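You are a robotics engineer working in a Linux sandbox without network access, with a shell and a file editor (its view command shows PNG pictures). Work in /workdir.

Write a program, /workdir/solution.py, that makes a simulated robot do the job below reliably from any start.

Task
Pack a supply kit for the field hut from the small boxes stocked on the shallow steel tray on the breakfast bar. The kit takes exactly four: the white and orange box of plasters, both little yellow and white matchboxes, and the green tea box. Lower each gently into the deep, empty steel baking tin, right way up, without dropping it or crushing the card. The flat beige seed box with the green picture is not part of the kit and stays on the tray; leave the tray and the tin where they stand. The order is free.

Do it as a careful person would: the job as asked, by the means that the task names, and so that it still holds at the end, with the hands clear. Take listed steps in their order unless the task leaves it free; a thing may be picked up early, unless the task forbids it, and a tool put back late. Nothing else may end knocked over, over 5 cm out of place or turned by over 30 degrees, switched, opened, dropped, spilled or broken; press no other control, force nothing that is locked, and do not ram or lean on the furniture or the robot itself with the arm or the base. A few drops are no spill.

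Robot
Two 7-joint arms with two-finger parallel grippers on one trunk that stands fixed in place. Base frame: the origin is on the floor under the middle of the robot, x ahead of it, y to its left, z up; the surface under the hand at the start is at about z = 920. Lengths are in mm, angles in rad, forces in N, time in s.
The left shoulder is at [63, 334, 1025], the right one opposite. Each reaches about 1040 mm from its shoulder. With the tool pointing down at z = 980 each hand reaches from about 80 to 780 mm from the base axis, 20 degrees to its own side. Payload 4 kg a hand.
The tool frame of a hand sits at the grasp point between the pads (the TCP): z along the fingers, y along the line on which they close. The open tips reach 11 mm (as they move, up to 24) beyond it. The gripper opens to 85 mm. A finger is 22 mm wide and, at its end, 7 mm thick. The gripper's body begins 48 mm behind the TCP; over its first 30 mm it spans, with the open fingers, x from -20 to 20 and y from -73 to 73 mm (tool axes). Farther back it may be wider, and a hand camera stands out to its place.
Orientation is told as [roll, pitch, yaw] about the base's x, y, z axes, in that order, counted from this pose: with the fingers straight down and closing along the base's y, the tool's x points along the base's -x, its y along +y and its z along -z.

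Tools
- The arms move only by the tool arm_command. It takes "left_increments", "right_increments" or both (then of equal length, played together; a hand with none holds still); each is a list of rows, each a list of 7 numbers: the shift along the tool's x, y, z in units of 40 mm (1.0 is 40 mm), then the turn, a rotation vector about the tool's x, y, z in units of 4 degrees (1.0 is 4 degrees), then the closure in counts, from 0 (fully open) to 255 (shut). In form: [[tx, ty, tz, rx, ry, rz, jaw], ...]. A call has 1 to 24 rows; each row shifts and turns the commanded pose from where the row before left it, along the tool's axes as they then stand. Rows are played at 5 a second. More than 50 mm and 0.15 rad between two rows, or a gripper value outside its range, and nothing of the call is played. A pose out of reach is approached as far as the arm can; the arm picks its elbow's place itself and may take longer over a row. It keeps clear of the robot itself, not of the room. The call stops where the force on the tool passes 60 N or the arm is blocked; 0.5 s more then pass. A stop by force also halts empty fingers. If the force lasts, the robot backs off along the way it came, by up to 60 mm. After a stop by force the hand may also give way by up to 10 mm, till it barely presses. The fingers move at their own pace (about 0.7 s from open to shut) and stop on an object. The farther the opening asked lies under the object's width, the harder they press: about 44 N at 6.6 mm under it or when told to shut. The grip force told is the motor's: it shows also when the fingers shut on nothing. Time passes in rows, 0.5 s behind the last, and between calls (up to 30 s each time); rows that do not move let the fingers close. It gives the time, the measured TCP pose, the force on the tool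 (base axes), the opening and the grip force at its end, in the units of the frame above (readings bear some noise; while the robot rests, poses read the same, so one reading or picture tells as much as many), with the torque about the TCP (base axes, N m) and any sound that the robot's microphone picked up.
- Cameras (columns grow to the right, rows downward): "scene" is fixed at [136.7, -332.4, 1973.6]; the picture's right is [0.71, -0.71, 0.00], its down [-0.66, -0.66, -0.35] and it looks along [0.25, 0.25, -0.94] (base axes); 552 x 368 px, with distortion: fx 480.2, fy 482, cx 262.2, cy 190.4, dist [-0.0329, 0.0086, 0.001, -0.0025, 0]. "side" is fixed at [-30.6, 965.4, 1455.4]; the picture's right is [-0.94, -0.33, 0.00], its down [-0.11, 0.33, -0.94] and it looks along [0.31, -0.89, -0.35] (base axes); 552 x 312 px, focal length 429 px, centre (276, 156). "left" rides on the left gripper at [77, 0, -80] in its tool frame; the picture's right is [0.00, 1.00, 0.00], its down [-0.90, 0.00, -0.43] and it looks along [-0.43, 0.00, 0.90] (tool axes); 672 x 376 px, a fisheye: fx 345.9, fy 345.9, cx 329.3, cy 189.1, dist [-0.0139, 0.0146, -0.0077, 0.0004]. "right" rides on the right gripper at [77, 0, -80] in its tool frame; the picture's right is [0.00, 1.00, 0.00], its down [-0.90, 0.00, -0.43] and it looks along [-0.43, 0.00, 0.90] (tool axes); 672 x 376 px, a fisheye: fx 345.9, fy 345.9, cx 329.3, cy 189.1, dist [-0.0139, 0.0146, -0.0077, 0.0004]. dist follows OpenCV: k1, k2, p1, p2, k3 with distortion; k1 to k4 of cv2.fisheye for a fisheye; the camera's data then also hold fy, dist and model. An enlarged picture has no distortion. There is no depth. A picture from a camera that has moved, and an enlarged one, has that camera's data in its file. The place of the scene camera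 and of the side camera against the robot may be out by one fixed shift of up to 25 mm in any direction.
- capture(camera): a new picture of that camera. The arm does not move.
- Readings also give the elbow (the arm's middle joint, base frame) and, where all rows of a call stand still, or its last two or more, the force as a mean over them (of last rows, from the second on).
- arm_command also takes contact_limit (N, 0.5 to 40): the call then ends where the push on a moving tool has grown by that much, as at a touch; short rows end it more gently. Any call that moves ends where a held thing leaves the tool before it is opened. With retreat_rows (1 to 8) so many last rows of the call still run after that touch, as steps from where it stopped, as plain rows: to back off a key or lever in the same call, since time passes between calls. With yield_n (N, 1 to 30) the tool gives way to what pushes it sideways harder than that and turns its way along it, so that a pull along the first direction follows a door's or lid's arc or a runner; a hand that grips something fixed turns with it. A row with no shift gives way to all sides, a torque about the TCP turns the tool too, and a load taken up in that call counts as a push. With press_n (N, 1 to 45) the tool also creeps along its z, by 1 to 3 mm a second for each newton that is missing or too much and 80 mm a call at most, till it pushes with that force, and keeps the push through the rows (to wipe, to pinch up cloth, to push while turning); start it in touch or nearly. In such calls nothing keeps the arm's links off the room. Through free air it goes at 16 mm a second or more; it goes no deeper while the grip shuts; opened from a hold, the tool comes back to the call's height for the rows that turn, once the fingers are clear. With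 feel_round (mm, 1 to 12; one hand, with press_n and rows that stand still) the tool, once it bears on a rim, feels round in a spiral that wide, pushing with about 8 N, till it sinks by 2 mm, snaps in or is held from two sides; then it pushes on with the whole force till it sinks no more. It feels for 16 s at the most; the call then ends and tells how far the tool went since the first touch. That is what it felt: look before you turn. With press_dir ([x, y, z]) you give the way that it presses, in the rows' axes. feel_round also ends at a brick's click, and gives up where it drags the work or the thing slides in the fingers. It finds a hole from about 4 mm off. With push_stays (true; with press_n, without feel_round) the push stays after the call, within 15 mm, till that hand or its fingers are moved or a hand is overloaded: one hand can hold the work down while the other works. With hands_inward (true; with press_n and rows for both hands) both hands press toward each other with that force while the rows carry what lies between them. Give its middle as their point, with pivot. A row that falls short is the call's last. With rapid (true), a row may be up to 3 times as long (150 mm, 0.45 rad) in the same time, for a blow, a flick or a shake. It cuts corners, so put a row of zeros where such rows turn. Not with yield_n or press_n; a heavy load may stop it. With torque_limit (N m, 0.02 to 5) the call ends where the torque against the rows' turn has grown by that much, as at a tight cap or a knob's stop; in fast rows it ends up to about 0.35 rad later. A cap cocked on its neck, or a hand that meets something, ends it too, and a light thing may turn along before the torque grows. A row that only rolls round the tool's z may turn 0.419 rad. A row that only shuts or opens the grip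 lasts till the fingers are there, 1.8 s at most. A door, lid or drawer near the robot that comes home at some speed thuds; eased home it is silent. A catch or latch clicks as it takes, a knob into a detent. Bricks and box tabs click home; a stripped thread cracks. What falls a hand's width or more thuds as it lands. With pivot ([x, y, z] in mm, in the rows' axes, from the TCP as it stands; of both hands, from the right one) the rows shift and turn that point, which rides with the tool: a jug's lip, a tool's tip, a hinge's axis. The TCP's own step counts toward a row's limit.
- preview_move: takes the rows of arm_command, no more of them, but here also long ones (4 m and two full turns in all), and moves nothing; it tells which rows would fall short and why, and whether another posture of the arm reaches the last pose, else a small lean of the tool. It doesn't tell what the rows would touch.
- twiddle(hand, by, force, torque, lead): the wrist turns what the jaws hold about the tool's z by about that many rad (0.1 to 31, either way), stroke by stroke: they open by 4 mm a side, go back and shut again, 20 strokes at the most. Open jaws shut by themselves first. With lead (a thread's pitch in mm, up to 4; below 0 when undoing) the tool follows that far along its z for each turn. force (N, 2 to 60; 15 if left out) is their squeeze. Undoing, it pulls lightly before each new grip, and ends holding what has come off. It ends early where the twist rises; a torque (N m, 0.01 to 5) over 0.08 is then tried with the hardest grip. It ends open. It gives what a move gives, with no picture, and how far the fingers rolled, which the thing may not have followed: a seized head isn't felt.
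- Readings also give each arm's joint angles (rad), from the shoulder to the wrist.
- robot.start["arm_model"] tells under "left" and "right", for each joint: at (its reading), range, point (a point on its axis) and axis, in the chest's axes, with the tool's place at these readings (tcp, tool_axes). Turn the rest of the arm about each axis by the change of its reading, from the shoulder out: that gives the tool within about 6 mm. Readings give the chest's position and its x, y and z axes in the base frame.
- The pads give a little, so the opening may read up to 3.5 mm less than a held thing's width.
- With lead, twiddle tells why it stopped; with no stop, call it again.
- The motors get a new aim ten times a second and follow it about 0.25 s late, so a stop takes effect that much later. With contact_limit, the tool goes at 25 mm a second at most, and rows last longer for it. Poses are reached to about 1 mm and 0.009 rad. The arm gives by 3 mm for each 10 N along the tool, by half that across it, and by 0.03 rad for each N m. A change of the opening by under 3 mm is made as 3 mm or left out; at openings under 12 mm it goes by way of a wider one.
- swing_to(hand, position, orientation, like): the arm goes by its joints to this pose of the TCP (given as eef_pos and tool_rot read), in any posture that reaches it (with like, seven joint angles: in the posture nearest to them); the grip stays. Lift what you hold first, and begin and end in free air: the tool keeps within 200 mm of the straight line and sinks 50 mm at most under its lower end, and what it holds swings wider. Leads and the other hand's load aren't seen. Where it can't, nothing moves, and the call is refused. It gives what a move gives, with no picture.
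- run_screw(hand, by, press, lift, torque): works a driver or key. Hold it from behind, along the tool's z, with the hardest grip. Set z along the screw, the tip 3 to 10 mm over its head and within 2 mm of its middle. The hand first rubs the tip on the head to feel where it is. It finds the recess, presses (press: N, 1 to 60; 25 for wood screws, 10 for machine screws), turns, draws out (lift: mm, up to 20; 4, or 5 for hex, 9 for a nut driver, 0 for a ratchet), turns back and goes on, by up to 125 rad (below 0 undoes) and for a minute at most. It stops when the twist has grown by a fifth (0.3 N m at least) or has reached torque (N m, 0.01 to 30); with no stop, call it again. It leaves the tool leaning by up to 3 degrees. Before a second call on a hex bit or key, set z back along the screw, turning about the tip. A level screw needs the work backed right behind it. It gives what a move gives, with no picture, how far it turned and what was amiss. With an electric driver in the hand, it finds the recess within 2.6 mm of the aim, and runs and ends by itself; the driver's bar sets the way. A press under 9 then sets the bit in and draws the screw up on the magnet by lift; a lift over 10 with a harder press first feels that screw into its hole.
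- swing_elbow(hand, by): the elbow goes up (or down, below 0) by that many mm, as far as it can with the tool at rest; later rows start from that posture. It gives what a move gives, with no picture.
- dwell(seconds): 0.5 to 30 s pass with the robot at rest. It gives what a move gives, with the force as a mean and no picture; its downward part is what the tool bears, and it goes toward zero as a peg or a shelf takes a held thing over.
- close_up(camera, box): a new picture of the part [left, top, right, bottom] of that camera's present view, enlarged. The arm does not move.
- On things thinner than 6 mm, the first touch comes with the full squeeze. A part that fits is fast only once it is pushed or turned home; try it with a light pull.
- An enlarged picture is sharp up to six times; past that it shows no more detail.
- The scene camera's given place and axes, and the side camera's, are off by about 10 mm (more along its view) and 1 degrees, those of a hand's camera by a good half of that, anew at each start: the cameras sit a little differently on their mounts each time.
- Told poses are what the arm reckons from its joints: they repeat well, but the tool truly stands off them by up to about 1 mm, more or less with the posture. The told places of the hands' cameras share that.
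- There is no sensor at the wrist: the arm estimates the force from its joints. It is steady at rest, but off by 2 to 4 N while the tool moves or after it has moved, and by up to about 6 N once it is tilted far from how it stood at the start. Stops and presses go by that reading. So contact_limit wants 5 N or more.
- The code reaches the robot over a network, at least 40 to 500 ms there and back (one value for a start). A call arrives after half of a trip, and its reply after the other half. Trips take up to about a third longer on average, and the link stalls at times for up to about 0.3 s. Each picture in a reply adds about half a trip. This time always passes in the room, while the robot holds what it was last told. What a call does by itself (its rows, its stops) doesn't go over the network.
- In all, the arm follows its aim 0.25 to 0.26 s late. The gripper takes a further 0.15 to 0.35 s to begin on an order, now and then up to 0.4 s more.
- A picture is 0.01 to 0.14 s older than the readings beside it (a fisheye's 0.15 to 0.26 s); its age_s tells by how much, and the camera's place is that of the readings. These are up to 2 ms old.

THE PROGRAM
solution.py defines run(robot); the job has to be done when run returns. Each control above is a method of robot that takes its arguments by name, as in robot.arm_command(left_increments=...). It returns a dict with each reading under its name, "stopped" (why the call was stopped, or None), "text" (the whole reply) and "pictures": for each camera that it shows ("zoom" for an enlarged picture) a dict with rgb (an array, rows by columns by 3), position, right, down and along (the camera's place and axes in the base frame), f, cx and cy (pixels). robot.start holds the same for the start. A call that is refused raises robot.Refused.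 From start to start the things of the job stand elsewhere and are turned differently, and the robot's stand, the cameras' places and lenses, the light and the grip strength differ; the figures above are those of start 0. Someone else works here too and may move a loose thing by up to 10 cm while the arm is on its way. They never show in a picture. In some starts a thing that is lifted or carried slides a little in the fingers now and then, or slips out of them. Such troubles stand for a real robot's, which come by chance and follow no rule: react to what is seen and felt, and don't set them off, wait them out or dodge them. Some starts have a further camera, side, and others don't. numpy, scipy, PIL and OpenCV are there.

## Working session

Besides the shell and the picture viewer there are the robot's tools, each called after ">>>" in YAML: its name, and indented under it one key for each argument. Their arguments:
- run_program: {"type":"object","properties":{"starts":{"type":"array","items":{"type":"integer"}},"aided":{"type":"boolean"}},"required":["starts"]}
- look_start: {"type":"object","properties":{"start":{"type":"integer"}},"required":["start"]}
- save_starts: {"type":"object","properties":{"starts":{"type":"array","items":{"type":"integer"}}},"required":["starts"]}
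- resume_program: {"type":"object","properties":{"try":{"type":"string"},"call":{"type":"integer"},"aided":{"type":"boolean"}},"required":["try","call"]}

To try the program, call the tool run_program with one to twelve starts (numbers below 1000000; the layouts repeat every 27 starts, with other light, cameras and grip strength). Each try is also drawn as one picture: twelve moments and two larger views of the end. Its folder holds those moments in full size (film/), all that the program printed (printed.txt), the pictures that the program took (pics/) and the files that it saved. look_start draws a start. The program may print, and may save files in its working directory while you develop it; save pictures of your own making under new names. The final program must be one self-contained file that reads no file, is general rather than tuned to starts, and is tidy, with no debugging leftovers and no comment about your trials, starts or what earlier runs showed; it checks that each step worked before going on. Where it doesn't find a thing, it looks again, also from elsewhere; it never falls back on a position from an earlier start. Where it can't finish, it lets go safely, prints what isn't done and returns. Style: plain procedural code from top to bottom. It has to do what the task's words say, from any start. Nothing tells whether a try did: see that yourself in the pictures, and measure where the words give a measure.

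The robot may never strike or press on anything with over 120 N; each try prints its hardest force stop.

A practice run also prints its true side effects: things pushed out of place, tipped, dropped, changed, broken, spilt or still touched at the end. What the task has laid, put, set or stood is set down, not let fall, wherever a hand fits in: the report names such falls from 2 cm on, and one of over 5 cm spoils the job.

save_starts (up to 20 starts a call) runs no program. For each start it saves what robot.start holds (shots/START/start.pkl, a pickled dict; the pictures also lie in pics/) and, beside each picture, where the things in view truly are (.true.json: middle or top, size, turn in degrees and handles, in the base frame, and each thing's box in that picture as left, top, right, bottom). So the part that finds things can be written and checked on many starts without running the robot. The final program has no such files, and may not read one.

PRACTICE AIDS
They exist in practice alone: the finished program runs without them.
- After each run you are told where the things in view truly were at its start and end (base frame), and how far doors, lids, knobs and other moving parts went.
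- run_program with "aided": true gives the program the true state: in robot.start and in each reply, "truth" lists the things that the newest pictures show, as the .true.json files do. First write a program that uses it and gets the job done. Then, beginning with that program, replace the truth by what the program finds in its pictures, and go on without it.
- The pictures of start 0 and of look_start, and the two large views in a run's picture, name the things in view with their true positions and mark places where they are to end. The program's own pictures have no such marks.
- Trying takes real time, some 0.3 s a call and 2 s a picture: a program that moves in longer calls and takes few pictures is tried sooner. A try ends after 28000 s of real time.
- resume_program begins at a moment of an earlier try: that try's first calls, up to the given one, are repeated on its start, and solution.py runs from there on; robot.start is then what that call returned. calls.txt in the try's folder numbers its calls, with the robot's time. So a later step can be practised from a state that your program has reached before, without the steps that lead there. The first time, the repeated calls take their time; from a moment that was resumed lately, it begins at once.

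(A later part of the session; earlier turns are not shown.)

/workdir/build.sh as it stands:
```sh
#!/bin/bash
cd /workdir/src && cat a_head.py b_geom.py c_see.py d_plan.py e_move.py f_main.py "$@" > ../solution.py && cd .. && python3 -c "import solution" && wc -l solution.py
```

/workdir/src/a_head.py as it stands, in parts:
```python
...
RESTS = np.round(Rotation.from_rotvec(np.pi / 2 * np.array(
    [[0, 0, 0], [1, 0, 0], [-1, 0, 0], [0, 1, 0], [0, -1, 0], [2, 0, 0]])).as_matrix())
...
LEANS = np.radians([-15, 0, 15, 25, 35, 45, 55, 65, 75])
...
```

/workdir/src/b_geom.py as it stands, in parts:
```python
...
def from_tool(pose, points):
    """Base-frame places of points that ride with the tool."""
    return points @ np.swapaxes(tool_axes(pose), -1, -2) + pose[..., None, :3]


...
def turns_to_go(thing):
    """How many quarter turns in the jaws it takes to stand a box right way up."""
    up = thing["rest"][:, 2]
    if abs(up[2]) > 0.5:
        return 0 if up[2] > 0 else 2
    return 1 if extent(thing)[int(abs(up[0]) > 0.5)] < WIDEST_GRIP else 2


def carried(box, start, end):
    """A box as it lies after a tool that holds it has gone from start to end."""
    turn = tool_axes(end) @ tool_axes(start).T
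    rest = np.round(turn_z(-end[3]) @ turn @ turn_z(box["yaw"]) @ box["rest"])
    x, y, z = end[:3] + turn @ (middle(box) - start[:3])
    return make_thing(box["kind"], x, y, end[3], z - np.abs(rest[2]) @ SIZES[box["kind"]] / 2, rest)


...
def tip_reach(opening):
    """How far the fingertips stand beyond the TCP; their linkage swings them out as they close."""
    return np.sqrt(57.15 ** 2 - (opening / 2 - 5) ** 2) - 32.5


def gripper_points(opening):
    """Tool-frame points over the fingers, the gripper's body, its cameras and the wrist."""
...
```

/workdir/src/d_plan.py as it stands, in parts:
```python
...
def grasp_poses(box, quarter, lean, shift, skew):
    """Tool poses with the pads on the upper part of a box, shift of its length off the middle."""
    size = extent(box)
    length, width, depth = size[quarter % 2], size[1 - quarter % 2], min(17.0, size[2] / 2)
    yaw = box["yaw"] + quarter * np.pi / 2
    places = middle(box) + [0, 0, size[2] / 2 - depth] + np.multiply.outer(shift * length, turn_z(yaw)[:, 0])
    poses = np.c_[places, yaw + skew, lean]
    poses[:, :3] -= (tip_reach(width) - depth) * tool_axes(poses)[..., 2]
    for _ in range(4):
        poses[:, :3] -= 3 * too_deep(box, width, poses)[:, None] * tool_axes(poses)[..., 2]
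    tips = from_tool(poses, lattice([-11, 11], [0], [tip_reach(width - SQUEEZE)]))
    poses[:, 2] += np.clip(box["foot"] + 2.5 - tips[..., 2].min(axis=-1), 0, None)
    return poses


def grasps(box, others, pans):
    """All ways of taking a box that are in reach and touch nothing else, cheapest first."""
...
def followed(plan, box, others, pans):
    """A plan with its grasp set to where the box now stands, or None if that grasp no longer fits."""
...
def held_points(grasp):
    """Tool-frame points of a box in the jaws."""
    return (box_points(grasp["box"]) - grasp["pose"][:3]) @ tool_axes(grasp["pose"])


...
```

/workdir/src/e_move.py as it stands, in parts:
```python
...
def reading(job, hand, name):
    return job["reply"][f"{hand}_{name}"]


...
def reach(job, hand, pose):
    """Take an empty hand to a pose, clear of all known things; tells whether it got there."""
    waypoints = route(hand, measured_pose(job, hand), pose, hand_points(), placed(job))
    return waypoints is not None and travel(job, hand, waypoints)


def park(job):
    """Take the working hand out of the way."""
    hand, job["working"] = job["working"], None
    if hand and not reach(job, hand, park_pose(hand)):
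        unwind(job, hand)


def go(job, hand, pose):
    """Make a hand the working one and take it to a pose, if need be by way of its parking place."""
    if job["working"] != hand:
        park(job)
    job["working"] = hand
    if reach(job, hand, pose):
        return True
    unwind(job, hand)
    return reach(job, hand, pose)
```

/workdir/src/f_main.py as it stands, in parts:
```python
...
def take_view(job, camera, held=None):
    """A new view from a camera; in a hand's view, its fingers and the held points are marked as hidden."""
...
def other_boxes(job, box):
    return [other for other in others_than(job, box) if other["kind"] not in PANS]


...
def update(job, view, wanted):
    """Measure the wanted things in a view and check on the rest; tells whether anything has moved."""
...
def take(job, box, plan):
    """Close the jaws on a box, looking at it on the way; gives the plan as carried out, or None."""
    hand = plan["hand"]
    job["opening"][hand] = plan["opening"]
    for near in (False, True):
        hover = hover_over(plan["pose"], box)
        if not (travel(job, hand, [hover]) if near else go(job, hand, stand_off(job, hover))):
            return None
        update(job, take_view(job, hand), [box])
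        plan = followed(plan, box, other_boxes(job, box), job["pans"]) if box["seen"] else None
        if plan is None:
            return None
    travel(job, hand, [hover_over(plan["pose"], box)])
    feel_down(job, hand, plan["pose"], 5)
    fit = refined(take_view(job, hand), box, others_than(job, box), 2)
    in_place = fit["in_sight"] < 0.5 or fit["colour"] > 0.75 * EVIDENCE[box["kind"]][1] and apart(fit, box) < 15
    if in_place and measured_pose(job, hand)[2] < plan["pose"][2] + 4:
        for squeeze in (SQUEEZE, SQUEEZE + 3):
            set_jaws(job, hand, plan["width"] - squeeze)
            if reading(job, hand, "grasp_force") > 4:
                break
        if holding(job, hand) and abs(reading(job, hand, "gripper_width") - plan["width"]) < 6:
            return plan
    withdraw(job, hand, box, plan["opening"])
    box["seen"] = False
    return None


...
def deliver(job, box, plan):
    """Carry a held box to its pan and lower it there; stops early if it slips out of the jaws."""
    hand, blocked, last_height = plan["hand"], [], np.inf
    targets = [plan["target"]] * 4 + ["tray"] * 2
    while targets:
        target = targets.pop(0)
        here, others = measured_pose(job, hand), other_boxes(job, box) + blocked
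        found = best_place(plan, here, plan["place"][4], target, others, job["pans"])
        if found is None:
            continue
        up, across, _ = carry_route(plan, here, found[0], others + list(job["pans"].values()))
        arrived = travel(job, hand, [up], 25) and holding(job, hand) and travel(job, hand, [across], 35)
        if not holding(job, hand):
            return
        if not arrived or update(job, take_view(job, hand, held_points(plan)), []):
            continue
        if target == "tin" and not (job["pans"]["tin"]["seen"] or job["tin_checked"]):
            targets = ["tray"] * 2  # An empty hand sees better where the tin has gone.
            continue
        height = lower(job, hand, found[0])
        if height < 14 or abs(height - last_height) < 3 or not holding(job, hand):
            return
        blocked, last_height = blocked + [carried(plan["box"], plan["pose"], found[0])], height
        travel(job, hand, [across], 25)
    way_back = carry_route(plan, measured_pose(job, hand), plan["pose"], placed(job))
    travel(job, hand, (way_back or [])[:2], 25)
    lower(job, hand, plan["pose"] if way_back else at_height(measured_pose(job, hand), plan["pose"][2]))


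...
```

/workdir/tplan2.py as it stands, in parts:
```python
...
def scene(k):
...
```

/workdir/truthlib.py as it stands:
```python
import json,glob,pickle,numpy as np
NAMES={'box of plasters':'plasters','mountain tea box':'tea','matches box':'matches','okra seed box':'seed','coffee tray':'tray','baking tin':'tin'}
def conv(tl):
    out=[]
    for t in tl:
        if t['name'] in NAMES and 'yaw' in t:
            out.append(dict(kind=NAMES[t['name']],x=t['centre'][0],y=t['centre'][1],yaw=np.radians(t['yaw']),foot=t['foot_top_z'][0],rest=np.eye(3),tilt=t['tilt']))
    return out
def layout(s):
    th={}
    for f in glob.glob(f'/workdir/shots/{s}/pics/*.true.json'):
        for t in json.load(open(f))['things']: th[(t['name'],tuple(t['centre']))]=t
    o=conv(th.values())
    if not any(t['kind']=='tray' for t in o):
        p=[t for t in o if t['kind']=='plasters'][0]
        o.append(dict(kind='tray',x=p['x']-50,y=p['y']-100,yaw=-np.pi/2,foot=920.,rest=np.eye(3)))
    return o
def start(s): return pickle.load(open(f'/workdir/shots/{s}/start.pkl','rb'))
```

```bash
cd /workdir && cat > v/joints.py <<'E'
import pickle,numpy as np,glob,sys
np.set_printoptions(suppress=True,precision=2,linewidth=200)
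for d in sorted(sum([glob.glob(f'runs/{a}_start*') for a in sys.argv[1:]],[])):
    try: V=pickle.load(open(d+'/views.pkl','rb'))
    except Exception as e: continue
    for h in ('left','right'):
        J=np.array([v['reply'][h+'_joint angles'] for v in V if v['cam']==h])
        if len(J): print(d[5:],h[0],len(J),'min',J.min(0),'max',J.max(0))
E
python3 v/joints.py 007 008 009 010
```

```text
007_start27 r 23 min [-0.74 -0.17 -1.08  0.28 -0.09  1.02 -1.55] max [ 0.85  0.98 -0.1   1.82  0.65  2.04  0.54]
007_start30 l 5 min [-0.09  0.74 -0.5   0.3   0.06  1.45 -0.09] max [ 1.    0.82 -0.27  0.93  0.23  1.99  1.3 ]
007_start30 r 18 min [-1.12 -0.14 -1.36  0.29 -0.12  0.96 -1.36] max [ 0.63  1.07 -0.53  1.83  0.72  1.94  0.94]
007_start31 l 5 min [-0.41  0.77 -0.46  0.33 -0.3   1.26 -0.39] max [0.91 0.98 0.17 1.01 0.1  1.92 1.68]
007_start31 r 18 min [-0.75  0.26 -0.9   0.3  -0.02  0.89 -1.04] max [ 0.86  1.09 -0.26  1.6   0.45  1.72  1.35]
007_start34 l 10 min [-0.59  0.53 -1.    0.29 -0.01  1.31 -2.14] max [ 0.87  1.09 -0.03  1.47  0.71  1.95  1.56]
007_start34 r 13 min [-0.23  0.26 -0.75  0.3  -0.06  1.2  -1.75] max [0.92 1.07 0.17 1.45 0.49 1.75 0.89]
007_start35 r 23 min [-0.42  0.08 -0.84  0.27  0.03  0.93 -1.43] max [ 0.73  0.94 -0.07  1.62  0.58  2.05  0.78]
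007_start38 l 5 min [ 0.14  0.46 -0.52  0.27  0.38  0.7  -0.58] max [ 0.8   0.99 -0.22  1.27  0.48  1.3  -0.01]
007_start38 r 23 min [-0.81  0.3  -1.14  0.29 -0.01  0.68 -1.04] max [ 0.67  1.3  -0.06  1.58  0.4   1.71  1.37]
007_start40 r 23 min [-0.4   0.01 -0.88  0.32  0.02  1.   -1.15] max [ 0.73  0.92 -0.17  1.71  0.55  2.    1.09]
007_start41 r 23 min [-0.11  0.48 -0.58  0.28 -0.11  0.88 -1.31] max [0.79 1.   0.14 1.07 0.34 2.01 0.86]
007_start44 l 5 min [-0.06  0.74 -0.43  0.29  0.03  1.44 -0.65] max [ 0.95  0.92 -0.01  0.94  0.18  1.99  1.31]
007_start44 r 18 min [-0.54  0.17 -0.9   0.29  0.1   1.   -0.88] max [ 0.64  1.01 -0.42  1.68  0.54  1.93  1.14]
007_start48 l 5 min [-0.07  0.89 -0.43  0.31 -0.27  1.39 -0.97] max [1.24 0.95 0.33 0.78 0.26 1.84 1.42]
007_start48 r 21 min [-1.66 -0.16 -1.33  0.24 -0.22  1.26 -0.91] max [ 0.53  1.05 -0.37  1.64  0.54  1.94  1.36]
007_start49 l 20 min [-0.29  0.42 -0.93  0.29  0.17  0.9  -0.94] max [ 0.78  1.09 -0.26  1.52  0.52  2.02  1.42]
007_start49 r 3 min [-0.02  0.36 -0.5   0.53  0.12  1.48 -0.14] max [ 0.58  0.75 -0.27  1.01  0.41  1.54 -0.07]
007_start52 l 17 min [-0.18  0.23 -0.54  0.29 -0.14  0.88 -2.05] max [0.79 0.99 0.46 1.71 0.51 2.   1.43]
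007_start52 r 8 min [ 0.14  0.57 -0.52  0.48 -0.23  1.03 -1.02] max [0.7  1.09 0.45 1.12 0.39 1.67 0.76]
008_start0 l 5 min [-1.68 -0.69 -1.99  0.98 -0.45  1.28 -1.56] max [ 0.02  0.82 -0.98  1.77  0.61  1.96  1.64]
008_start0 r 24 min [-0.23 -0.21 -1.41  0.3  -0.17  1.01 -2.14] max [1.05 0.93 0.69 1.81 0.65 2.   1.06]
008_start30 l 32 min [-0.3   0.38 -0.91  0.3   0.23  1.04 -1.6 ] max [ 0.97  0.98 -0.15  1.5   0.56  2.04  1.28]
008_start30 r 22 min [-0.56 -0.12 -1.02  0.3  -0.09  0.94 -1.24] max [ 0.82  1.   -0.19  1.83  0.58  2.01  1.08]
009_start0 l 5 min [-1.66 -0.71 -1.66  0.99 -0.47  1.28 -1.54] max [ 0.12  0.6  -0.63  1.78  0.23  1.88  1.93]
009_start0 r 27 min [-0.32 -0.23 -1.42  0.3  -0.05  0.92 -2.16] max [0.9  0.94 0.3  2.09 0.64 2.01 1.71]
009_start11 l 12 min [-0.05  0.64 -0.75  0.3   0.22  1.08 -1.29] max [ 0.76  0.97 -0.08  0.98  0.65  1.7   0.78]
009_start11 r 27 min [-0.79  0.4  -1.2   0.27  0.07  0.84 -1.06] max [ 0.73  1.32 -0.12  1.4   0.55  1.71  1.34]
009_start22 l 26 min [-0.44  0.47 -1.19  0.26  0.17  0.95 -2.09] max [ 0.94  1.14 -0.06  1.51  0.73  1.95  1.41]
009_start22 r 6 min [-0.05  0.39 -0.92  0.39  0.25  1.35 -1.13] max [ 0.85  0.95 -0.3   1.    0.7   1.54  0.75]
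009_start30 l 10 min [-0.29  0.5  -0.89  0.29  0.23  1.38 -1.51] max [ 0.88  0.98 -0.18  1.13  0.54  1.9   1.28]
009_start30 r 22 min [-0.68 -0.13 -1.01  0.28 -0.03  0.94 -1.63] max [0.88 1.1  0.02 1.8  0.63 1.9  1.08]
009_start48 l 5 min [-0.    0.58 -0.81  0.4   0.36  1.54 -1.28] max [ 0.69  0.88 -0.25  0.79  0.54  1.75  0.74]
009_start48 r 27 min [-0.8  -0.08 -0.77  0.28 -0.2   0.9  -1.73] max [0.85 1.04 0.75 1.95 0.61 1.91 1.59]
009_start49 l 28 min [-0.35  0.47 -1.11  0.28  0.16  1.05 -2.09] max [ 0.94  1.11 -0.05  1.44  0.76  1.99  1.4 ]
009_start49 r 6 min [-0.05  0.35 -0.93  0.4   0.23  1.33 -1.14] max [ 0.85  0.95 -0.34  1.06  0.72  1.54  0.75]
010_start1 l 20 min [-0.66 -0.34 -0.95  0.31 -0.93  0.84 -2.33] max [1.33 1.01 1.05 1.92 0.5  1.97 1.99]
010_start1 r 27 min [-2.43 -1.01 -2.34  0.27 -0.74  1.27 -1.31] max [ 0.99  1.1  -0.17  1.64  0.74  2.05  1.71]
010_start10 l 5 min [-0.75  0.16 -1.2   0.78  0.1   1.25 -2.39] max [ 0.42  0.79 -0.39  1.59  0.5   1.91  1.56]
010_start10 r 49 min [-2.88 -0.9  -2.7   0.34 -0.71  0.72 -2.02] max [ 0.76  0.92 -0.36  1.97  0.61  2.06  1.42]
010_start13 l 5 min [-0.87  0.09 -1.19  0.9   0.01  1.25 -2.42] max [ 0.31  0.73 -0.45  1.63  0.48  1.86  1.57]
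010_start13 r 44 min [-0.86  0.1  -1.29  0.33 -0.59  0.55 -1.78] max [1.31 1.2  0.09 1.71 0.86 2.   1.97]
010_start4 l 33 min [-0.47 -0.02 -0.89  0.3  -0.48  0.54 -1.97] max [1.25 0.94 0.31 1.84 0.79 1.97 1.46]
010_start4 r 28 min [-0.61  0.31 -1.15  0.32  0.21  1.28 -1.14] max [ 0.99  1.13 -0.36  1.11  0.76  2.05  1.16]
010_start5 l 5 min [-0.33  0.46 -0.86  0.42  0.23  1.37 -1.73] max [ 0.48  0.86 -0.14  1.19  0.44  1.91  1.23]
010_start5 r 74 min [-2.85 -1.08 -2.71  0.27 -1.68  0.7  -1.4 ] max [ 0.81  1.01 -0.35  1.96  0.57  1.91  1.45]
010_start8 l 19 min [-0.73 -0.13 -1.09  0.26 -0.04  1.24 -2.41] max [1.59 1.11 0.99 1.62 0.76 1.9  1.61]
010_start8 r 30 min [-2.24 -1.29 -1.6   0.3  -1.03  1.19 -1.66] max [0.87 0.94 0.06 2.07 0.59 2.01 2.04]
```

```bash
cd /workdir && grep -n "DROPPED" -A45 runs/010_start10/log.txt | cut -c1-230 | head -80; echo; grep -n "DROPPED" -A40 runs/010_start4/log.txt | cut -c1-230 | head -60; cat src/z_drop.py
```

```text
178:DROPPED
179-   #80 246.3 r n=1 [558.8, -133.4, 1048.3] F[-1.6, -0.7, -0.5] w56.5 g0.1  
180-      T matches  [552.0, -323.0, 932.0] 179.0 0
181-      T mountain [592.0, -213.0, 954.0] 179.0 90
182-   #81 247.7 r n=1 [558.8, -133.4, 1048.3] F[-1.6, -0.7, -0.5] w72.5 g0.0  
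183-   #82 249.8 r n=6 [558.6, -133.3, 1138.4] F[-1.3, -1.5, 0.1] w72.5 g0.0  
184-   #83 253.4 r n=14 [575.7, -278.5, 1132.3] F[-1.3, -0.6, -1.6] w85.3 g0.1  
185-   #84 capture right
186-   #85 258.0 r n=15 [438.4, -180.7, 1143.9] F[-1.1, -1.1, 0.1] w85.3 g0.1  
187-   #86 capture right
188-   #87 261.1 r n=9 [557.8, -132.9, 1184.5] F[-0.7, 0.8, -1.1] w85.3 g0.1  
189-   #88 capture right
190-   #89 265.7 r n=17 [472.0, -16.0, 1131.5] F[-0.1, -1.5, -0.4] w85.3 g0.0  
191-   #90 267.3 r n=4 [472.0, -16.0, 1132.7] F[0.1, -2.2, -0.6] w85.3 g0.1  
192-   #91 capture right
193-FIND True tea 591.3,-212.4,-1 tip2 s7440 v1.00 c0.85 o0.80 ERR 0.9
194-   #92 281.7 r n=14 [559.7, -292.0, 1187.0] F[-1.0, -0.4, -1.3] w85.3 g0.0  
195-   #93 283.3 r n=4 [559.3, -290.5, 1187.2] F[0.2, -0.9, -0.1] w85.3 g0.0  
196-   #94 capture right
197-       want seen tin 597.5,-287.8,89 s14589 v0.97 c0.97 o0.80 ERR 0.6
198-       CHANGED seen tea 591.3,-212.4,-1 tip2 s7440 v1.00 c0.85 o0.80 ERR 0.9
199-PLAN tea 591.3,-212.4,-1 tip2 s7440 v1.00 c0.85 o0.80 ERR 0.9 ('right', 'tray', array([ 591.05, -212.42,  966.17,   -0.02,   -0.26]), array([441.16,  61.41, 983.78,   1.82,   1.31]), np.float64(70.0), 85.2, np.float64(3.7))
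200-   #95 287.2 r n=8 [534.9, -227.7, 1116.0] F[-2.3, -1.7, -0.9] w85.3 g0.0  
201-   #96 capture right
202-       want UNSEEN tea 591.3,-212.4,-1 tip2 s7440 v1.00 c0.85 o0.80 ERR 0.9
203-TAKE FAILED
204-   #97 291.1 r n=9 [551.1, -221.1, 1157.3] F[-1.1, -1.7, -0.5] w85.3 g0.0  
205-   #98 capture right
206-       want seen tea 591.8,-212.4,-1 tip2 s1502 v1.00 c0.81 o0.81 ERR 0.6
207-PLAN tea 591.8,-212.4,-1 tip2 s1502 v1.00 c0.81 o0.81 ERR 0.6 ('right', 'tray', array([ 591.55, -212.42,  966.17,   -0.02,   -0.26]), array([441.16,  61.41, 983.78,   1.82,   1.31]), np.float64(70.0), 85.2, np.float64(3.7))
208-   #99 295.5 r n=9 [534.7, -227.3, 1115.6] F[-0.7, -0.5, 0.2] w85.3 g0.0  
209-   #100 capture right
210-       want UNSEEN tea 591.8,-212.4,-1 tip2 s1502 v1.00 c0.81 o0.81 ERR 0.6
211-TAKE FAILED
212-   #101 299.3 r n=9 [551.4, -222.0, 1156.3] F[-0.2, -0.7, 1.0] w85.3 g0.2  
213-   #102 capture right
214-       want seen tea 591.5,-212.4,-1 tip2 s1450 v1.00 c0.80 o0.81 ERR 0.7
215-PLAN tea 591.5,-212.4,-1 tip2 s1450 v1.00 c0.80 o0.81 ERR 0.7 ('right', 'tray', array([ 591.3 , -212.42,  966.17,   -0.02,   -0.26]), array([441.16,  61.41, 983.78,   1.82,   1.31]), np.float64(70.0), 85.2, np.float64(3.7))
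216-   #103 303.7 r n=9 [533.9, -227.5, 1116.1] F[-0.7, 0.5, -0.6] w85.3 g0.1  
217-   #104 capture right
218-       want UNSEEN tea 591.5,-212.4,-1 tip2 s1450 v1.00 c0.80 o0.81 ERR 0.7
219-TAKE FAILED
220-   #105 307.6 r n=9 [551.8, -220.3, 1156.6] F[-1.5, -0.8, -1.6] w85.3 g0.0  
221-   #106 capture right
222-       want seen tea 591.8,-212.4,-1 tip2 s1489 v1.00 c0.81 o0.80 ERR 0.6
223-PLAN plas 516.6,178.7,-90 s290 v1.00 c0.71 o0.62 ERR 1.5 ('right', 'tin', array([ 516.56,  176.83, 1018.85,    7.85,    0.26]), array([ 653.63, -381.08, 1018.85,    4.7 ,    0.26]), np.float64(26.0), np.float64(50.0), np.float

192:DROPPED
193-   #89 244.8 l n=1 [572.9, -75.2, 1112.4] F[-0.8, 0.6, -0.7] w21.6 g0.1  
194-      T box of p [613.0, -32.0, 946.0] -27.0 79
195-   #90 246.0 l n=1 [572.9, -75.2, 1112.4] F[-0.8, 0.6, -0.6] w38.5 g0.0  
196-      T box of p [617.0, -34.0, 946.0] -24.0 79
197-   #91 247.8 l n=6 [540.2, -55.1, 1194.0] F[0.2, -0.7, 0.0] w38.5 g0.0  
198-      T box of p [623.0, -37.0, 945.0] -19.0 79
199-   #92 250.8 l n=12 [442.0, -132.7, 1148.8] F[0.8, -0.1, 1.5] w84.7 g0.1  
200-      T box of p [629.0, -41.0, 945.0] -15.0 79
201-   #93 capture left
202-      T box of p [629.0, -41.0, 945.0] -14.0 79
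203-   #94 254.6 l n=13 [463.1, 12.6, 1149.8] F[-1.2, 0.0, -1.3] w84.7 g0.0  
204-      T box of p [633.0, -44.0, 944.0] -11.0 79
205-   #95 capture left
206-      T box of p [634.0, -44.0, 944.0] -11.0 79
207-   #96 257.1 l n=8 [545.2, -53.6, 1198.6] F[-1.2, 3.8, 1.5] w84.7 g0.0  
208-      T box of p [636.0, -45.0, 944.0] -9.0 79
209-   #97 capture left
210-   #98 260.7 l n=14 [599.5, 66.5, 1148.9] F[2.1, 2.3, -0.8] w84.7 g0.0  
211-      T box of p [637.0, -46.0, 944.0] -8.0 79
212-   #99 262.1 l n=4 [598.2, 66.1, 1149.9] F[2.1, 0.3, -1.6] w84.7 g0.0  
213-   #100 capture left
214-FIND True plas 638.8,-47.8,164 tip1 s601 v0.99 c0.78 o0.55 ERR 2.6
215-   #101 278.2 l n=12 [555.4, -213.7, 1167.3] F[-1.0, 1.1, -0.6] w84.7 g0.0  
216-   #102 279.6 l n=4 [555.0, -212.5, 1169.0] F[0.9, 0.3, -0.3] w84.7 g0.0  
217-   #103 capture left
218-       want seen tin 621.8,-286.5,-10 s12691 v0.87 c0.98 o0.75 ERR 1.7
219-       CHANGED UNSEEN plas 638.8,-47.8,164 tip1 s601 v0.99 c0.78 o0.55 ERR 2.6
220-PLAN plas 638.8,-47.8,164 tip1 s601 v0.99 c0.78 o0.55 ERR 2.6 ('left', 'tray', array([639.  , -47.16, 941.52,   7.57,  -0.26]), array([549.11, 254.26, 977.15,   1.57,   1.31]), np.float64(72.0), 85.2, np.float64(4.2))
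221-   #104 286.9 l n=24 [615.5, -10.9, 1078.2] F[-0.1, 0.3, 0.3] w84.7 g0.1  
222-   #105 288.3 l n=4 [614.4, -10.9, 1077.9] F[0.1, 1.0, 0.5] w84.7 g0.1  
223-   #106 capture left
224-       want UNSEEN plas 638.8,-47.8,164 tip1 s601 v0.99 c0.78 o0.55 ERR 2.6
225-TAKE FAILED
226-   #107 294.1 l n=21 [605.0, -24.5, 1135.3] F[0.2, 2.5, 0.9] w84.7 g0.0  
227-   #108 capture left
228-       want UNSEEN plas 638.8,-47.8,164 tip1 s601 v0.99 c0.78 o0.55 ERR 2.6
229-   #109 298.0 l n=11 [581.3, -60.1, 1131.3] F[2.0, 1.8, 0.8] w84.7 g0.1  
230-   #110 capture left
231-       want UNSEEN plas 638.8,-47.8,164 tip1 s601 v0.99 c0.78 o0.55 ERR 2.6
232-   #111 303.0 l n=17 [626.5, 9.3, 1131.2] F[0.6, -0.7, -0.7] w84.7 g0.1  


_D = {'kind': None, 'calls': 0, 'done': False}
def _took(p, job, box, plan):
    _D['kind'] = p and box['kind']; _D['calls'] = 0
_hook('take', _took)
def tamper(spy, name, k):
    if 'victim' not in _D:
        rng = np.random.default_rng(int(spy.start['pictures']['scene']['rgb'].sum()))
        _D.update(victim=rng.choice(['plasters', 'plasters', 'plasters', 'tea', 'tea', 'matches']), share=rng.choice([0.1, 0.3, 0.5, 0.7, 1.0]), roll=rng.choice([0, 0, 1, -1]))
        _l('DROPPLAN', _D)
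    if name == 'arm_command' and not _D['done'] and _D['kind'] == _D['victim']:
        _D['calls'] += 1
        if _D['calls'] == 2:
            key = [a for a in k if a.endswith('increments')][0]; rows = k[key]; n = max(1, int(_D['share'] * len(rows))); jaw = rows[0][6]
            r = _D['roll']
            spy.r.arm_command(**{key: rows[:n]})
            if r: spy.r.arm_command(**{key: [[0, 0, 0, 2 * r, 0, 0, jaw]] * 3})
            spy.r.arm_command(**{key: [[0] * 6 + [0]] * 5})
            if r: spy.r.arm_command(**{key: [[0, 0, 0, -2 * r, 0, 0, 0]] * 3})
            _D['done'] = True; _l('DROPPED')
            return {key: [[0] * 6 + [jaw]]}
    return k
```

```bash
cd /workdir && cat > v/t10.py <<'E'
import pickle,numpy as np,sys
sys.path.insert(0,'/workdir')
from PIL import Image
V={v['n']:v for v in pickle.load(open('runs/010_start10/views.pkl','rb'))}
W={v['n']:v for v in pickle.load(open('runs/010_start4/views.pkl','rb'))}
ims=[V[96]['pic']['rgb'],V[98]['pic']['rgb'],W[106]['pic']['rgb'],W[108]['pic']['rgb']]
Image.fromarray(np.vstack([np.hstack(ims[:2]),np.hstack(ims[2:])])).save('v/m.png')
E
python3 v/t10.py; grep -n MOUNT runs/010_start10/log.txt runs/010_start4/log.txt
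```

```text
runs/010_start10/log.txt:20:MOUNT 18 (array([ 2.99, -3.53,  4.79]), array([-0.2 , -0.25,  0.83]))
runs/010_start10/log.txt:21:MOUNT 18 (array([ 2.98, -2.99,  5.64]), array([-0.11, -0.29,  0.85]))
runs/010_start10/log.txt:65:MOUNT 18 (array([ 3.73,  3.27, -0.03]), array([-0.2 , -0.21,  0.49]))
runs/010_start10/log.txt:66:MOUNT 18 (array([ 4.15,  2.6 , -0.34]), array([-0.36, -0.25,  0.57]))
runs/010_start4/log.txt:18:MOUNT 17 (array([ 3.43,  4.44, -7.26]), array([ 0.39,  0.23, -0.37]))
runs/010_start4/log.txt:19:MOUNT 17 (array([ 3.64,  3.31, -8.79]), array([ 0.16,  0.25, -0.38]))
runs/010_start4/log.txt:61:MOUNT 19 (array([-4.68,  0.81,  3.23]), array([-0.08,  0.18, -0.31]))
runs/010_start4/log.txt:62:MOUNT 19 (array([-4.66,  2.16,  3.42]), array([ 0.13,  0.13, -0.2 ]))
```

View /workdir/v/m.png

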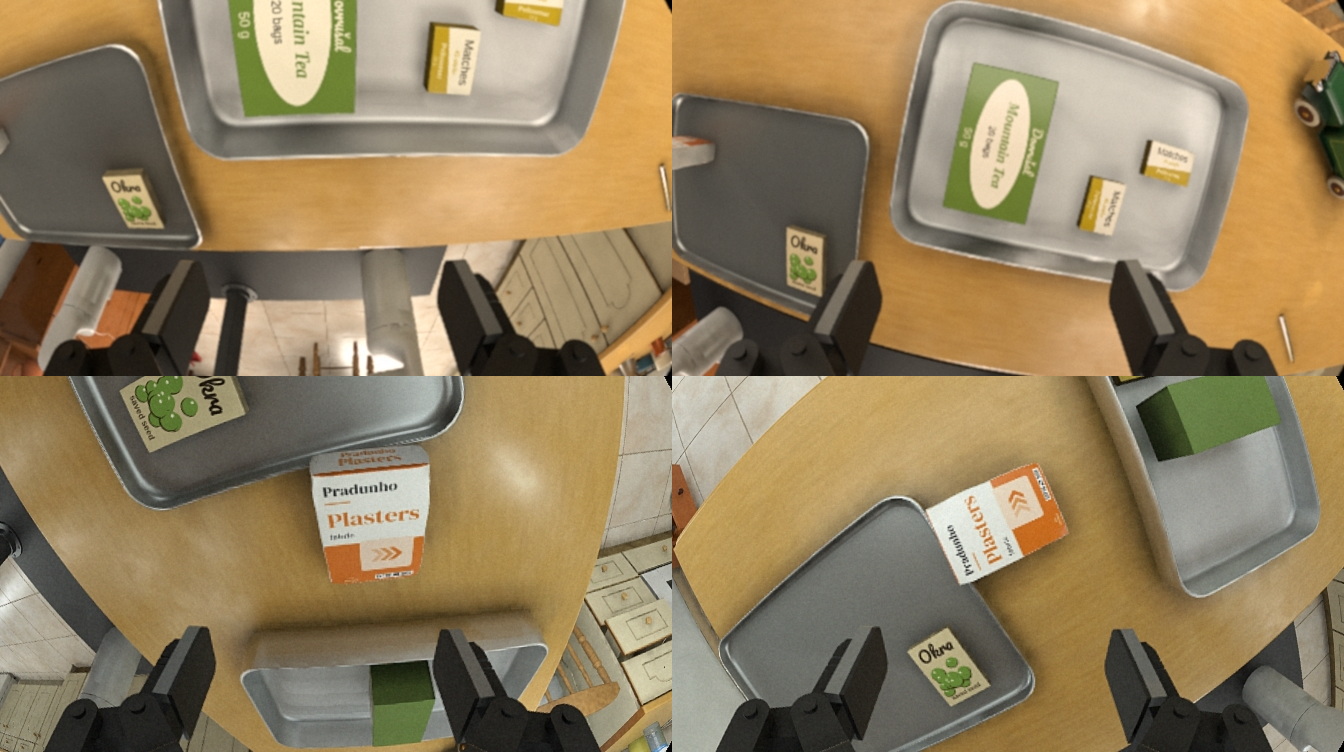

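```bash
cd /workdir && python3 - <<'E'
import re
def sub(path,a,b):
    s=open(path).read(); assert s.count(a)==1,(path,a,s.count(a)); open(path,'w').write(s.replace(a,b))
sub('src/e_move.py','''def park(job):''','''def wound_up(job, hand):
    """Whether the shoulder has swung round backward, which leaves it little room to turn."""
    joints = reading(job, hand, "joint angles")
    return max(abs(joints[0]), abs(joints[2])) > 1.6


def park(job):''')
sub('src/e_move.py','''    if reach(job, hand, pose):
        return True
    unwind''','''    if reach(job, hand, pose) and not wound_up(job, hand):
        return True
    unwind''')
sub('src/f_main.py','''        plan = followed(plan, box, other_boxes(job, box), job["pans"]) if box["seen"] else None
        if plan is None:
''','''        plan = followed(plan, box, other_boxes(job, box), job["pans"])
        if plan is None or near and not box["seen"]:
''')
sub('src/f_main.py','''        if not arrived or update(job, take_view(job, hand, held_points(plan)), []):
            continue
''','''        if not arrived:
            blocked = blocked + [carried(plan["box"], plan["pose"], found[0])]
            continue
        if update(job, take_view(job, hand, held_points(plan)), []):
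            continue
''')
sub('src/d_plan.py','''(tip_reach(width) - depth) * tool_axes''','''(tip_reach(width) - min(depth, length / 2)) * tool_axes''')
E
./build.sh; cat tplan3.py; OMP_NUM_THREADS=1 timeout 500 python3 tplan3.py m '[1,2,3,4,5]' 20 | tail -30
```

```text
1169 solution.py
from tplan2 import *
def fall(k):
    rng,pans,boxes=scene(k%54);rng=np.random.default_rng(k+1000);kind=sys.argv[1]
    kit=sorted([b for b in boxes if b['kind']!='seed'],key=lambda b:('mtp'.index(b['kind'][0]),apart(b,pans['tin'])))
    for b in kit:
        if b['kind'][0]==kind:break
        for _ in range(3):
            p=plan_box(b,[x for x in boxes if x is not b],pans);b.update(carried(p['box'],p['pose'],p['place']))
            if p['target']=='tin':break
    O=[x for x in boxes if x is not b];r=int(rng.choice(eval(sys.argv[2])))
    while True:
        s=rng.uniform(-.2,1.2);c=middle(pans['tray'])*(1-s)+middle(pans['tin'])*s+rng.normal(size=3)*50
        b.update(x=c[0],y=c[1],yaw=rng.uniform(0,7),rest=RESTS[r]);where=[n for n in PANS if inside(pans[n],b)]
        b['foot']=924 if where else 920
        if b['x']>330 and b['x']<780 and clearance(box_points(b),O+list(pans.values()))>3 and all(clearance(box_points(x),[b])>3 for x in O):break
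    line=f'{k} r{r} {where} {b["x"]:.0f},{b["y"]:.0f} ';t0=time.time()
    for _ in range(5):
        p=plan_box(b,O,pans)
        if p is None:return line+f'NONE grasps {len(grasps(b,O,pans))} tip{turns_to_go(b)}',0,where
        line+=f"|{p['hand'][0]}{np.degrees(p['pose'][4]):.0f}>{np.degrees(p['place'][4]):.0f} w{p['width']:.0f} {p['cost']:.1f} {p['target']}"
        b.update(carried(p['box'],p['pose'],p['place']))
        if p['target']=='tin' and turns_to_go(b)==0:return line+' %.0fs'%(time.time()-t0),1,where
    return line+' LOOP',0,where
if __name__=='__main__':
    R=Pool(2).map(fall,range(int(sys.argv[3])),1)
    for r in R:print(r[0])
    print('ok',sum(r[1] for r in R),'of',len(R))
0 r2 ['tin'] 475,-320 NONE grasps 443 tip1
1 r5 ['tin'] 464,-293 |l-15>75 w36 4.8 trayNONE grasps 768 tip1
2 r4 ['tray'] 566,323 NONE grasps 642 tip1
3 r2 [] 530,-160 NONE grasps 132 tip1
4 r4 ['tray'] 603,181 |r75>-15 w36 11.0 tray|r25>25 w36 1.0 tin 2s
5 r3 ['tin'] 586,-331 NONE grasps 519 tip1
6 r3 [] 518,-66 NONE grasps 26 tip1
7 r1 ['tin'] 600,-226 NONE grasps 271 tip1
8 r2 ['tin'] 515,-309 |l75>-15 w53 13.2 tray|r15>15 w53 1.0 tin 5s
9 r4 ['tray'] 537,106 NONE grasps 583 tip1
10 r4 ['tin'] 527,-177 NONE grasps 13 tip1
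11 r2 ['tin'] 641,-279 NONE grasps 461 tip1
12 r4 ['tin'] 688,-169 |r15>15 w16 1.1 tray|r75>-15 w36 9.5 tray|r15>15 w36 2.6 tin 2s
13 r1 [] 569,-92 NONE grasps 649 tip1
14 r3 [] 653,-191 |l75>-15 w36 9.9 tray|r15>15 w36 0.7 tin 3s
15 r3 [] 558,-70 NONE grasps 260 tip1
16 r4 ['tin'] 551,-400 NONE grasps 20 tip1
17 r5 ['tin'] 495,-203 |r-15>75 w53 7.2 trayNONE grasps 394 tip1
18 r5 ['tray'] 429,97 |r-15>75 w36 10.6 trayNONE grasps 336 tip1
19 r2 [] 410,-116 NONE grasps 44 tip1
ok 4 of 20
```

```bash
cd /workdir && cat > v/t11.py <<'E'
import sys; sys.path.insert(0,'/workdir')
from tplan2 import *
rng,pans,boxes=scene(2)
b=[x for x in boxes if x['kind']=='matches'][0]
O=[x for x in boxes if x['kind']=='seed']
np.set_printoptions(suppress=True,precision=1)
for r in (1,3):
  b.update(x=pans['tray']['x'],y=pans['tray']['y']+30,yaw=0.3,rest=RESTS[r])
  for g in grasps(b,O,pans):
    for lean in g['pose'][4]+np.array([np.pi/2,-np.pi/2]):
        res=carried(g['box'],g['pose'],np.r_[g['pose'][:4],lean])
        if turns_to_go(res)==0 and LEANS[0]-.01<lean<LEANS[-1]+.01:
            p=np.r_[g['pose'][:4],lean];held=held_points(g)
            low=from_tool(p,gripper_points(g['width']+12))[:,2].min()-from_tool(p,held)[:,2].min()
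            print(r,g['hand'],g['pose'],np.degrees([g['pose'][4],lean]),g['width'],g['opening'],round(g['cost'],1),'floor gap',round(low,1))
E
python3 v/t11.py m | head -70
```

```text
1 left [643.1 317.6 955.    5.   -0.3] [-15.  75.] 53.0 77.0 1.3 floor gap -4.0
1 left [643.9 315.3 955.    5.   -0.3] [-15.  75.] 53.0 77.0 1.7 floor gap -1.6
1 left [642.4 319.9 955.    5.   -0.3] [-15.  75.] 53.0 77.0 1.7 floor gap -6.4
1 left [643.1 317.6 955.    5.   -0.3] [-15.  75.] 53.0 65.0 1.8 floor gap -4.0
1 left [643.9 315.3 955.    5.   -0.3] [-15.  75.] 53.0 65.0 2.2 floor gap -1.6
1 left [642.4 319.9 955.    5.   -0.3] [-15.  75.] 53.0 65.0 2.2 floor gap -6.4
1 left [644.6 313.  955.    5.   -0.3] [-15.  75.] 53.0 77.0 2.8 floor gap 0.8
1 left [641.7 322.2 955.    5.   -0.3] [-15.  75.] 53.0 77.0 2.8 floor gap -8.8
1 left [644.6 313.  955.    5.   -0.3] [-15.  75.] 53.0 65.0 3.3 floor gap 0.8
1 left [641.7 322.2 955.    5.   -0.3] [-15.  75.] 53.0 65.0 3.3 floor gap -8.8
1 left [643.6 317.8 955.    5.2  -0.3] [-15.  75.] 53.0 77.0 4.3 floor gap -4.0
1 left [642.6 317.5 955.    4.8  -0.3] [-15.  75.] 53.0 77.0 4.3 floor gap -4.0
1 left [644.4 315.5 955.    5.2  -0.3] [-15.  75.] 53.0 77.0 4.7 floor gap -1.6
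1 left [642.9 320.1 955.    5.2  -0.3] [-15.  75.] 53.0 77.0 4.7 floor gap -6.3
1 left [643.3 315.2 955.    4.8  -0.3] [-15.  75.] 53.0 77.0 4.7 floor gap -1.6
1 left [641.9 319.8 955.    4.8  -0.3] [-15.  75.] 53.0 77.0 4.7 floor gap -6.3
1 left [643.6 317.8 955.    5.2  -0.3] [-15.  75.] 53.0 65.0 4.8 floor gap -4.0
1 left [642.6 317.5 955.    4.8  -0.3] [-15.  75.] 53.0 65.0 4.8 floor gap -4.0
1 left [644.4 315.5 955.    5.2  -0.3] [-15.  75.] 53.0 65.0 5.2 floor gap -1.6
1 left [642.9 320.1 955.    5.2  -0.3] [-15.  75.] 53.0 65.0 5.2 floor gap -6.3
1 left [643.3 315.2 955.    4.8  -0.3] [-15.  75.] 53.0 65.0 5.2 floor gap -1.6
1 left [641.9 319.8 955.    4.8  -0.3] [-15.  75.] 53.0 65.0 5.2 floor gap -6.3
1 left [645.1 313.2 955.    5.2  -0.3] [-15.  75.] 53.0 77.0 5.7 floor gap 0.8
1 left [642.2 322.4 955.    5.2  -0.3] [-15.  75.] 53.0 77.0 5.7 floor gap -8.7
1 left [644.  312.9 955.    4.8  -0.3] [-15.  75.] 53.0 77.0 5.8 floor gap 0.8
1 left [641.2 322.1 955.    4.8  -0.3] [-15.  75.] 53.0 77.0 5.8 floor gap -8.7
1 left [645.1 313.2 955.    5.2  -0.3] [-15.  75.] 53.0 65.0 6.2 floor gap 0.8
1 left [642.2 322.4 955.    5.2  -0.3] [-15.  75.] 53.0 65.0 6.2 floor gap -8.7
1 left [644.  312.9 955.    4.8  -0.3] [-15.  75.] 53.0 65.0 6.3 floor gap 0.8
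1 left [641.2 322.1 955.    4.8  -0.3] [-15.  75.] 53.0 65.0 6.3 floor gap -8.7
3 left [645.9 321.8 974.6   0.3  -0.3] [-15.  75.] 36.0 60.0 1.1 floor gap -4.2
3 left [643.6 321.1 974.6   0.3  -0.3] [-15.  75.] 36.0 60.0 1.4 floor gap -6.6
3 left [645.9 321.8 974.6   0.3  -0.3] [-15.  75.] 36.0 48.0 1.6 floor gap -4.2
3 left [643.6 321.1 974.6   0.3  -0.3] [-15.  75.] 36.0 48.0 1.9 floor gap -6.6
3 left [641.4 320.4 974.6   0.3  -0.3] [-15.  75.] 36.0 60.0 2.5 floor gap -9.0
3 left [641.4 320.4 974.6   0.3  -0.3] [-15.  75.] 36.0 48.0 3.0 floor gap -9.0
3 left [645.7 322.4 974.6   0.5  -0.3] [-15.  75.] 36.0 60.0 4.1 floor gap -4.2
3 left [643.8 320.5 974.6   0.1  -0.3] [-15.  75.] 36.0 60.0 4.4 floor gap -6.6
3 left [648.  323.1 974.6   0.5  -0.3] [-15.  75.] 36.0 60.0 4.4 floor gap -1.9
3 left [643.4 321.7 974.6   0.5  -0.3] [-15.  75.] 36.0 60.0 4.4 floor gap -6.6
3 left [645.7 322.4 974.6   0.5  -0.3] [-15.  75.] 36.0 48.0 4.6 floor gap -4.2
3 left [643.8 320.5 974.6   0.1  -0.3] [-15.  75.] 36.0 48.0 4.9 floor gap -6.6
3 left [648.  323.1 974.6   0.5  -0.3] [-15.  75.] 36.0 48.0 4.9 floor gap -1.9
3 left [643.4 321.7 974.6   0.5  -0.3] [-15.  75.] 36.0 48.0 4.9 floor gap -6.6
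3 left [641.5 319.8 974.6   0.1  -0.3] [-15.  75.] 36.0 60.0 5.5 floor gap -9.0
3 left [641.1 321.  974.6   0.5  -0.3] [-15.  75.] 36.0 60.0 5.5 floor gap -9.0
3 left [650.3 323.9 974.6   0.5  -0.3] [-15.  75.] 36.0 60.0 5.6 floor gap 0.5
3 left [641.5 319.8 974.6   0.1  -0.3] [-15.  75.] 36.0 48.0 6.0 floor gap -9.0
3 left [641.1 321.  974.6   0.5  -0.3] [-15.  75.] 36.0 48.0 6.0 floor gap -9.0
3 left [650.3 323.9 974.6   0.5  -0.3] [-15.  75.] 36.0 48.0 6.1 floor gap 0.5
```

```bash
cd /workdir && awk 'length>116{print FILENAME":"FNR": "length": "$0}' src/[a-f]_*.py; python3 -m pyflakes solution.py 2>&1 | head; python3 - <<'E'
import ast,re
s=open('/workdir/solution.py').read();t=ast.parse(s)
names=[n.name for n in t.body if isinstance(n,ast.FunctionDef)]
for n in t.body:
    if isinstance(n,ast.Assign):
        names+= [x.id for tt in n.targets for x in ast.walk(tt) if isinstance(x,ast.Name)]
print('rare',[(n,len(re.findall(r'\b'+n+r'\b',s))) for n in names if len(re.findall(r'\b'+n+r'\b',s))<2])
print('nodoc',[n.name for n in t.body if isinstance(n,ast.FunctionDef) and not ast.get_docstring(n)])
E
```

```text
src/b_geom.py:202: 122:     turn, lean, extra = lattice(np.radians(np.arange(-120, 121, 15)), np.radians(np.arange(0, 66, 5)), [0, 30, 60, 100]).T
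src/c_see.py:137: 123:     return pan_pattern(thing["kind"], count) if thing["kind"] in PANS else box_pattern(thing["kind"], thing["rest"], count)
src/c_see.py:152: 121:     seen, colours = areas * model.get("open_patches", 1) * sample(view["clear"], pixels), sample(view["colours"], pixels)
src/c_see.py:176: 118:         model["open_" + name] = clearance(points[:, None] + np.arange(6, 180, 6)[:, None] * rays[:, None], others) > 0
src/c_see.py:196: 124:     return dict(thing, **dict(zip(("x", "y", "yaw", "score", "in_sight", "colour", "outline"), (*spot, *results[:, best]))))
src/d_plan.py:62: 118:                                   "width": width, "opening": opening, "cost": cost[k] + posture_cost(hand, poses[k])})
src/d_plan.py:138: 117:     """The move that takes an upright box into the tin, or a fallen one a quarter turn nearer upright on the tray."""
python3.13: No module named pyflakes
rare []
nodoc ['wrap', 'make_thing', 'middle', 'spot_of', 'apart', 'inside', 'lattice', 'spread', 'shoulder', 'at_height', 'sample', 'pattern', 'convincing', 'merit', 'around', 'posture_cost', 'carry_route', 'reading', 'measured_axes', 'measured_pose', 'jaw_counts', 'set_jaws', 'park_pose', 'others_than', 'other_boxes', 'hands', 'is_packed', 'holding', 'hover_over', 'run']
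```

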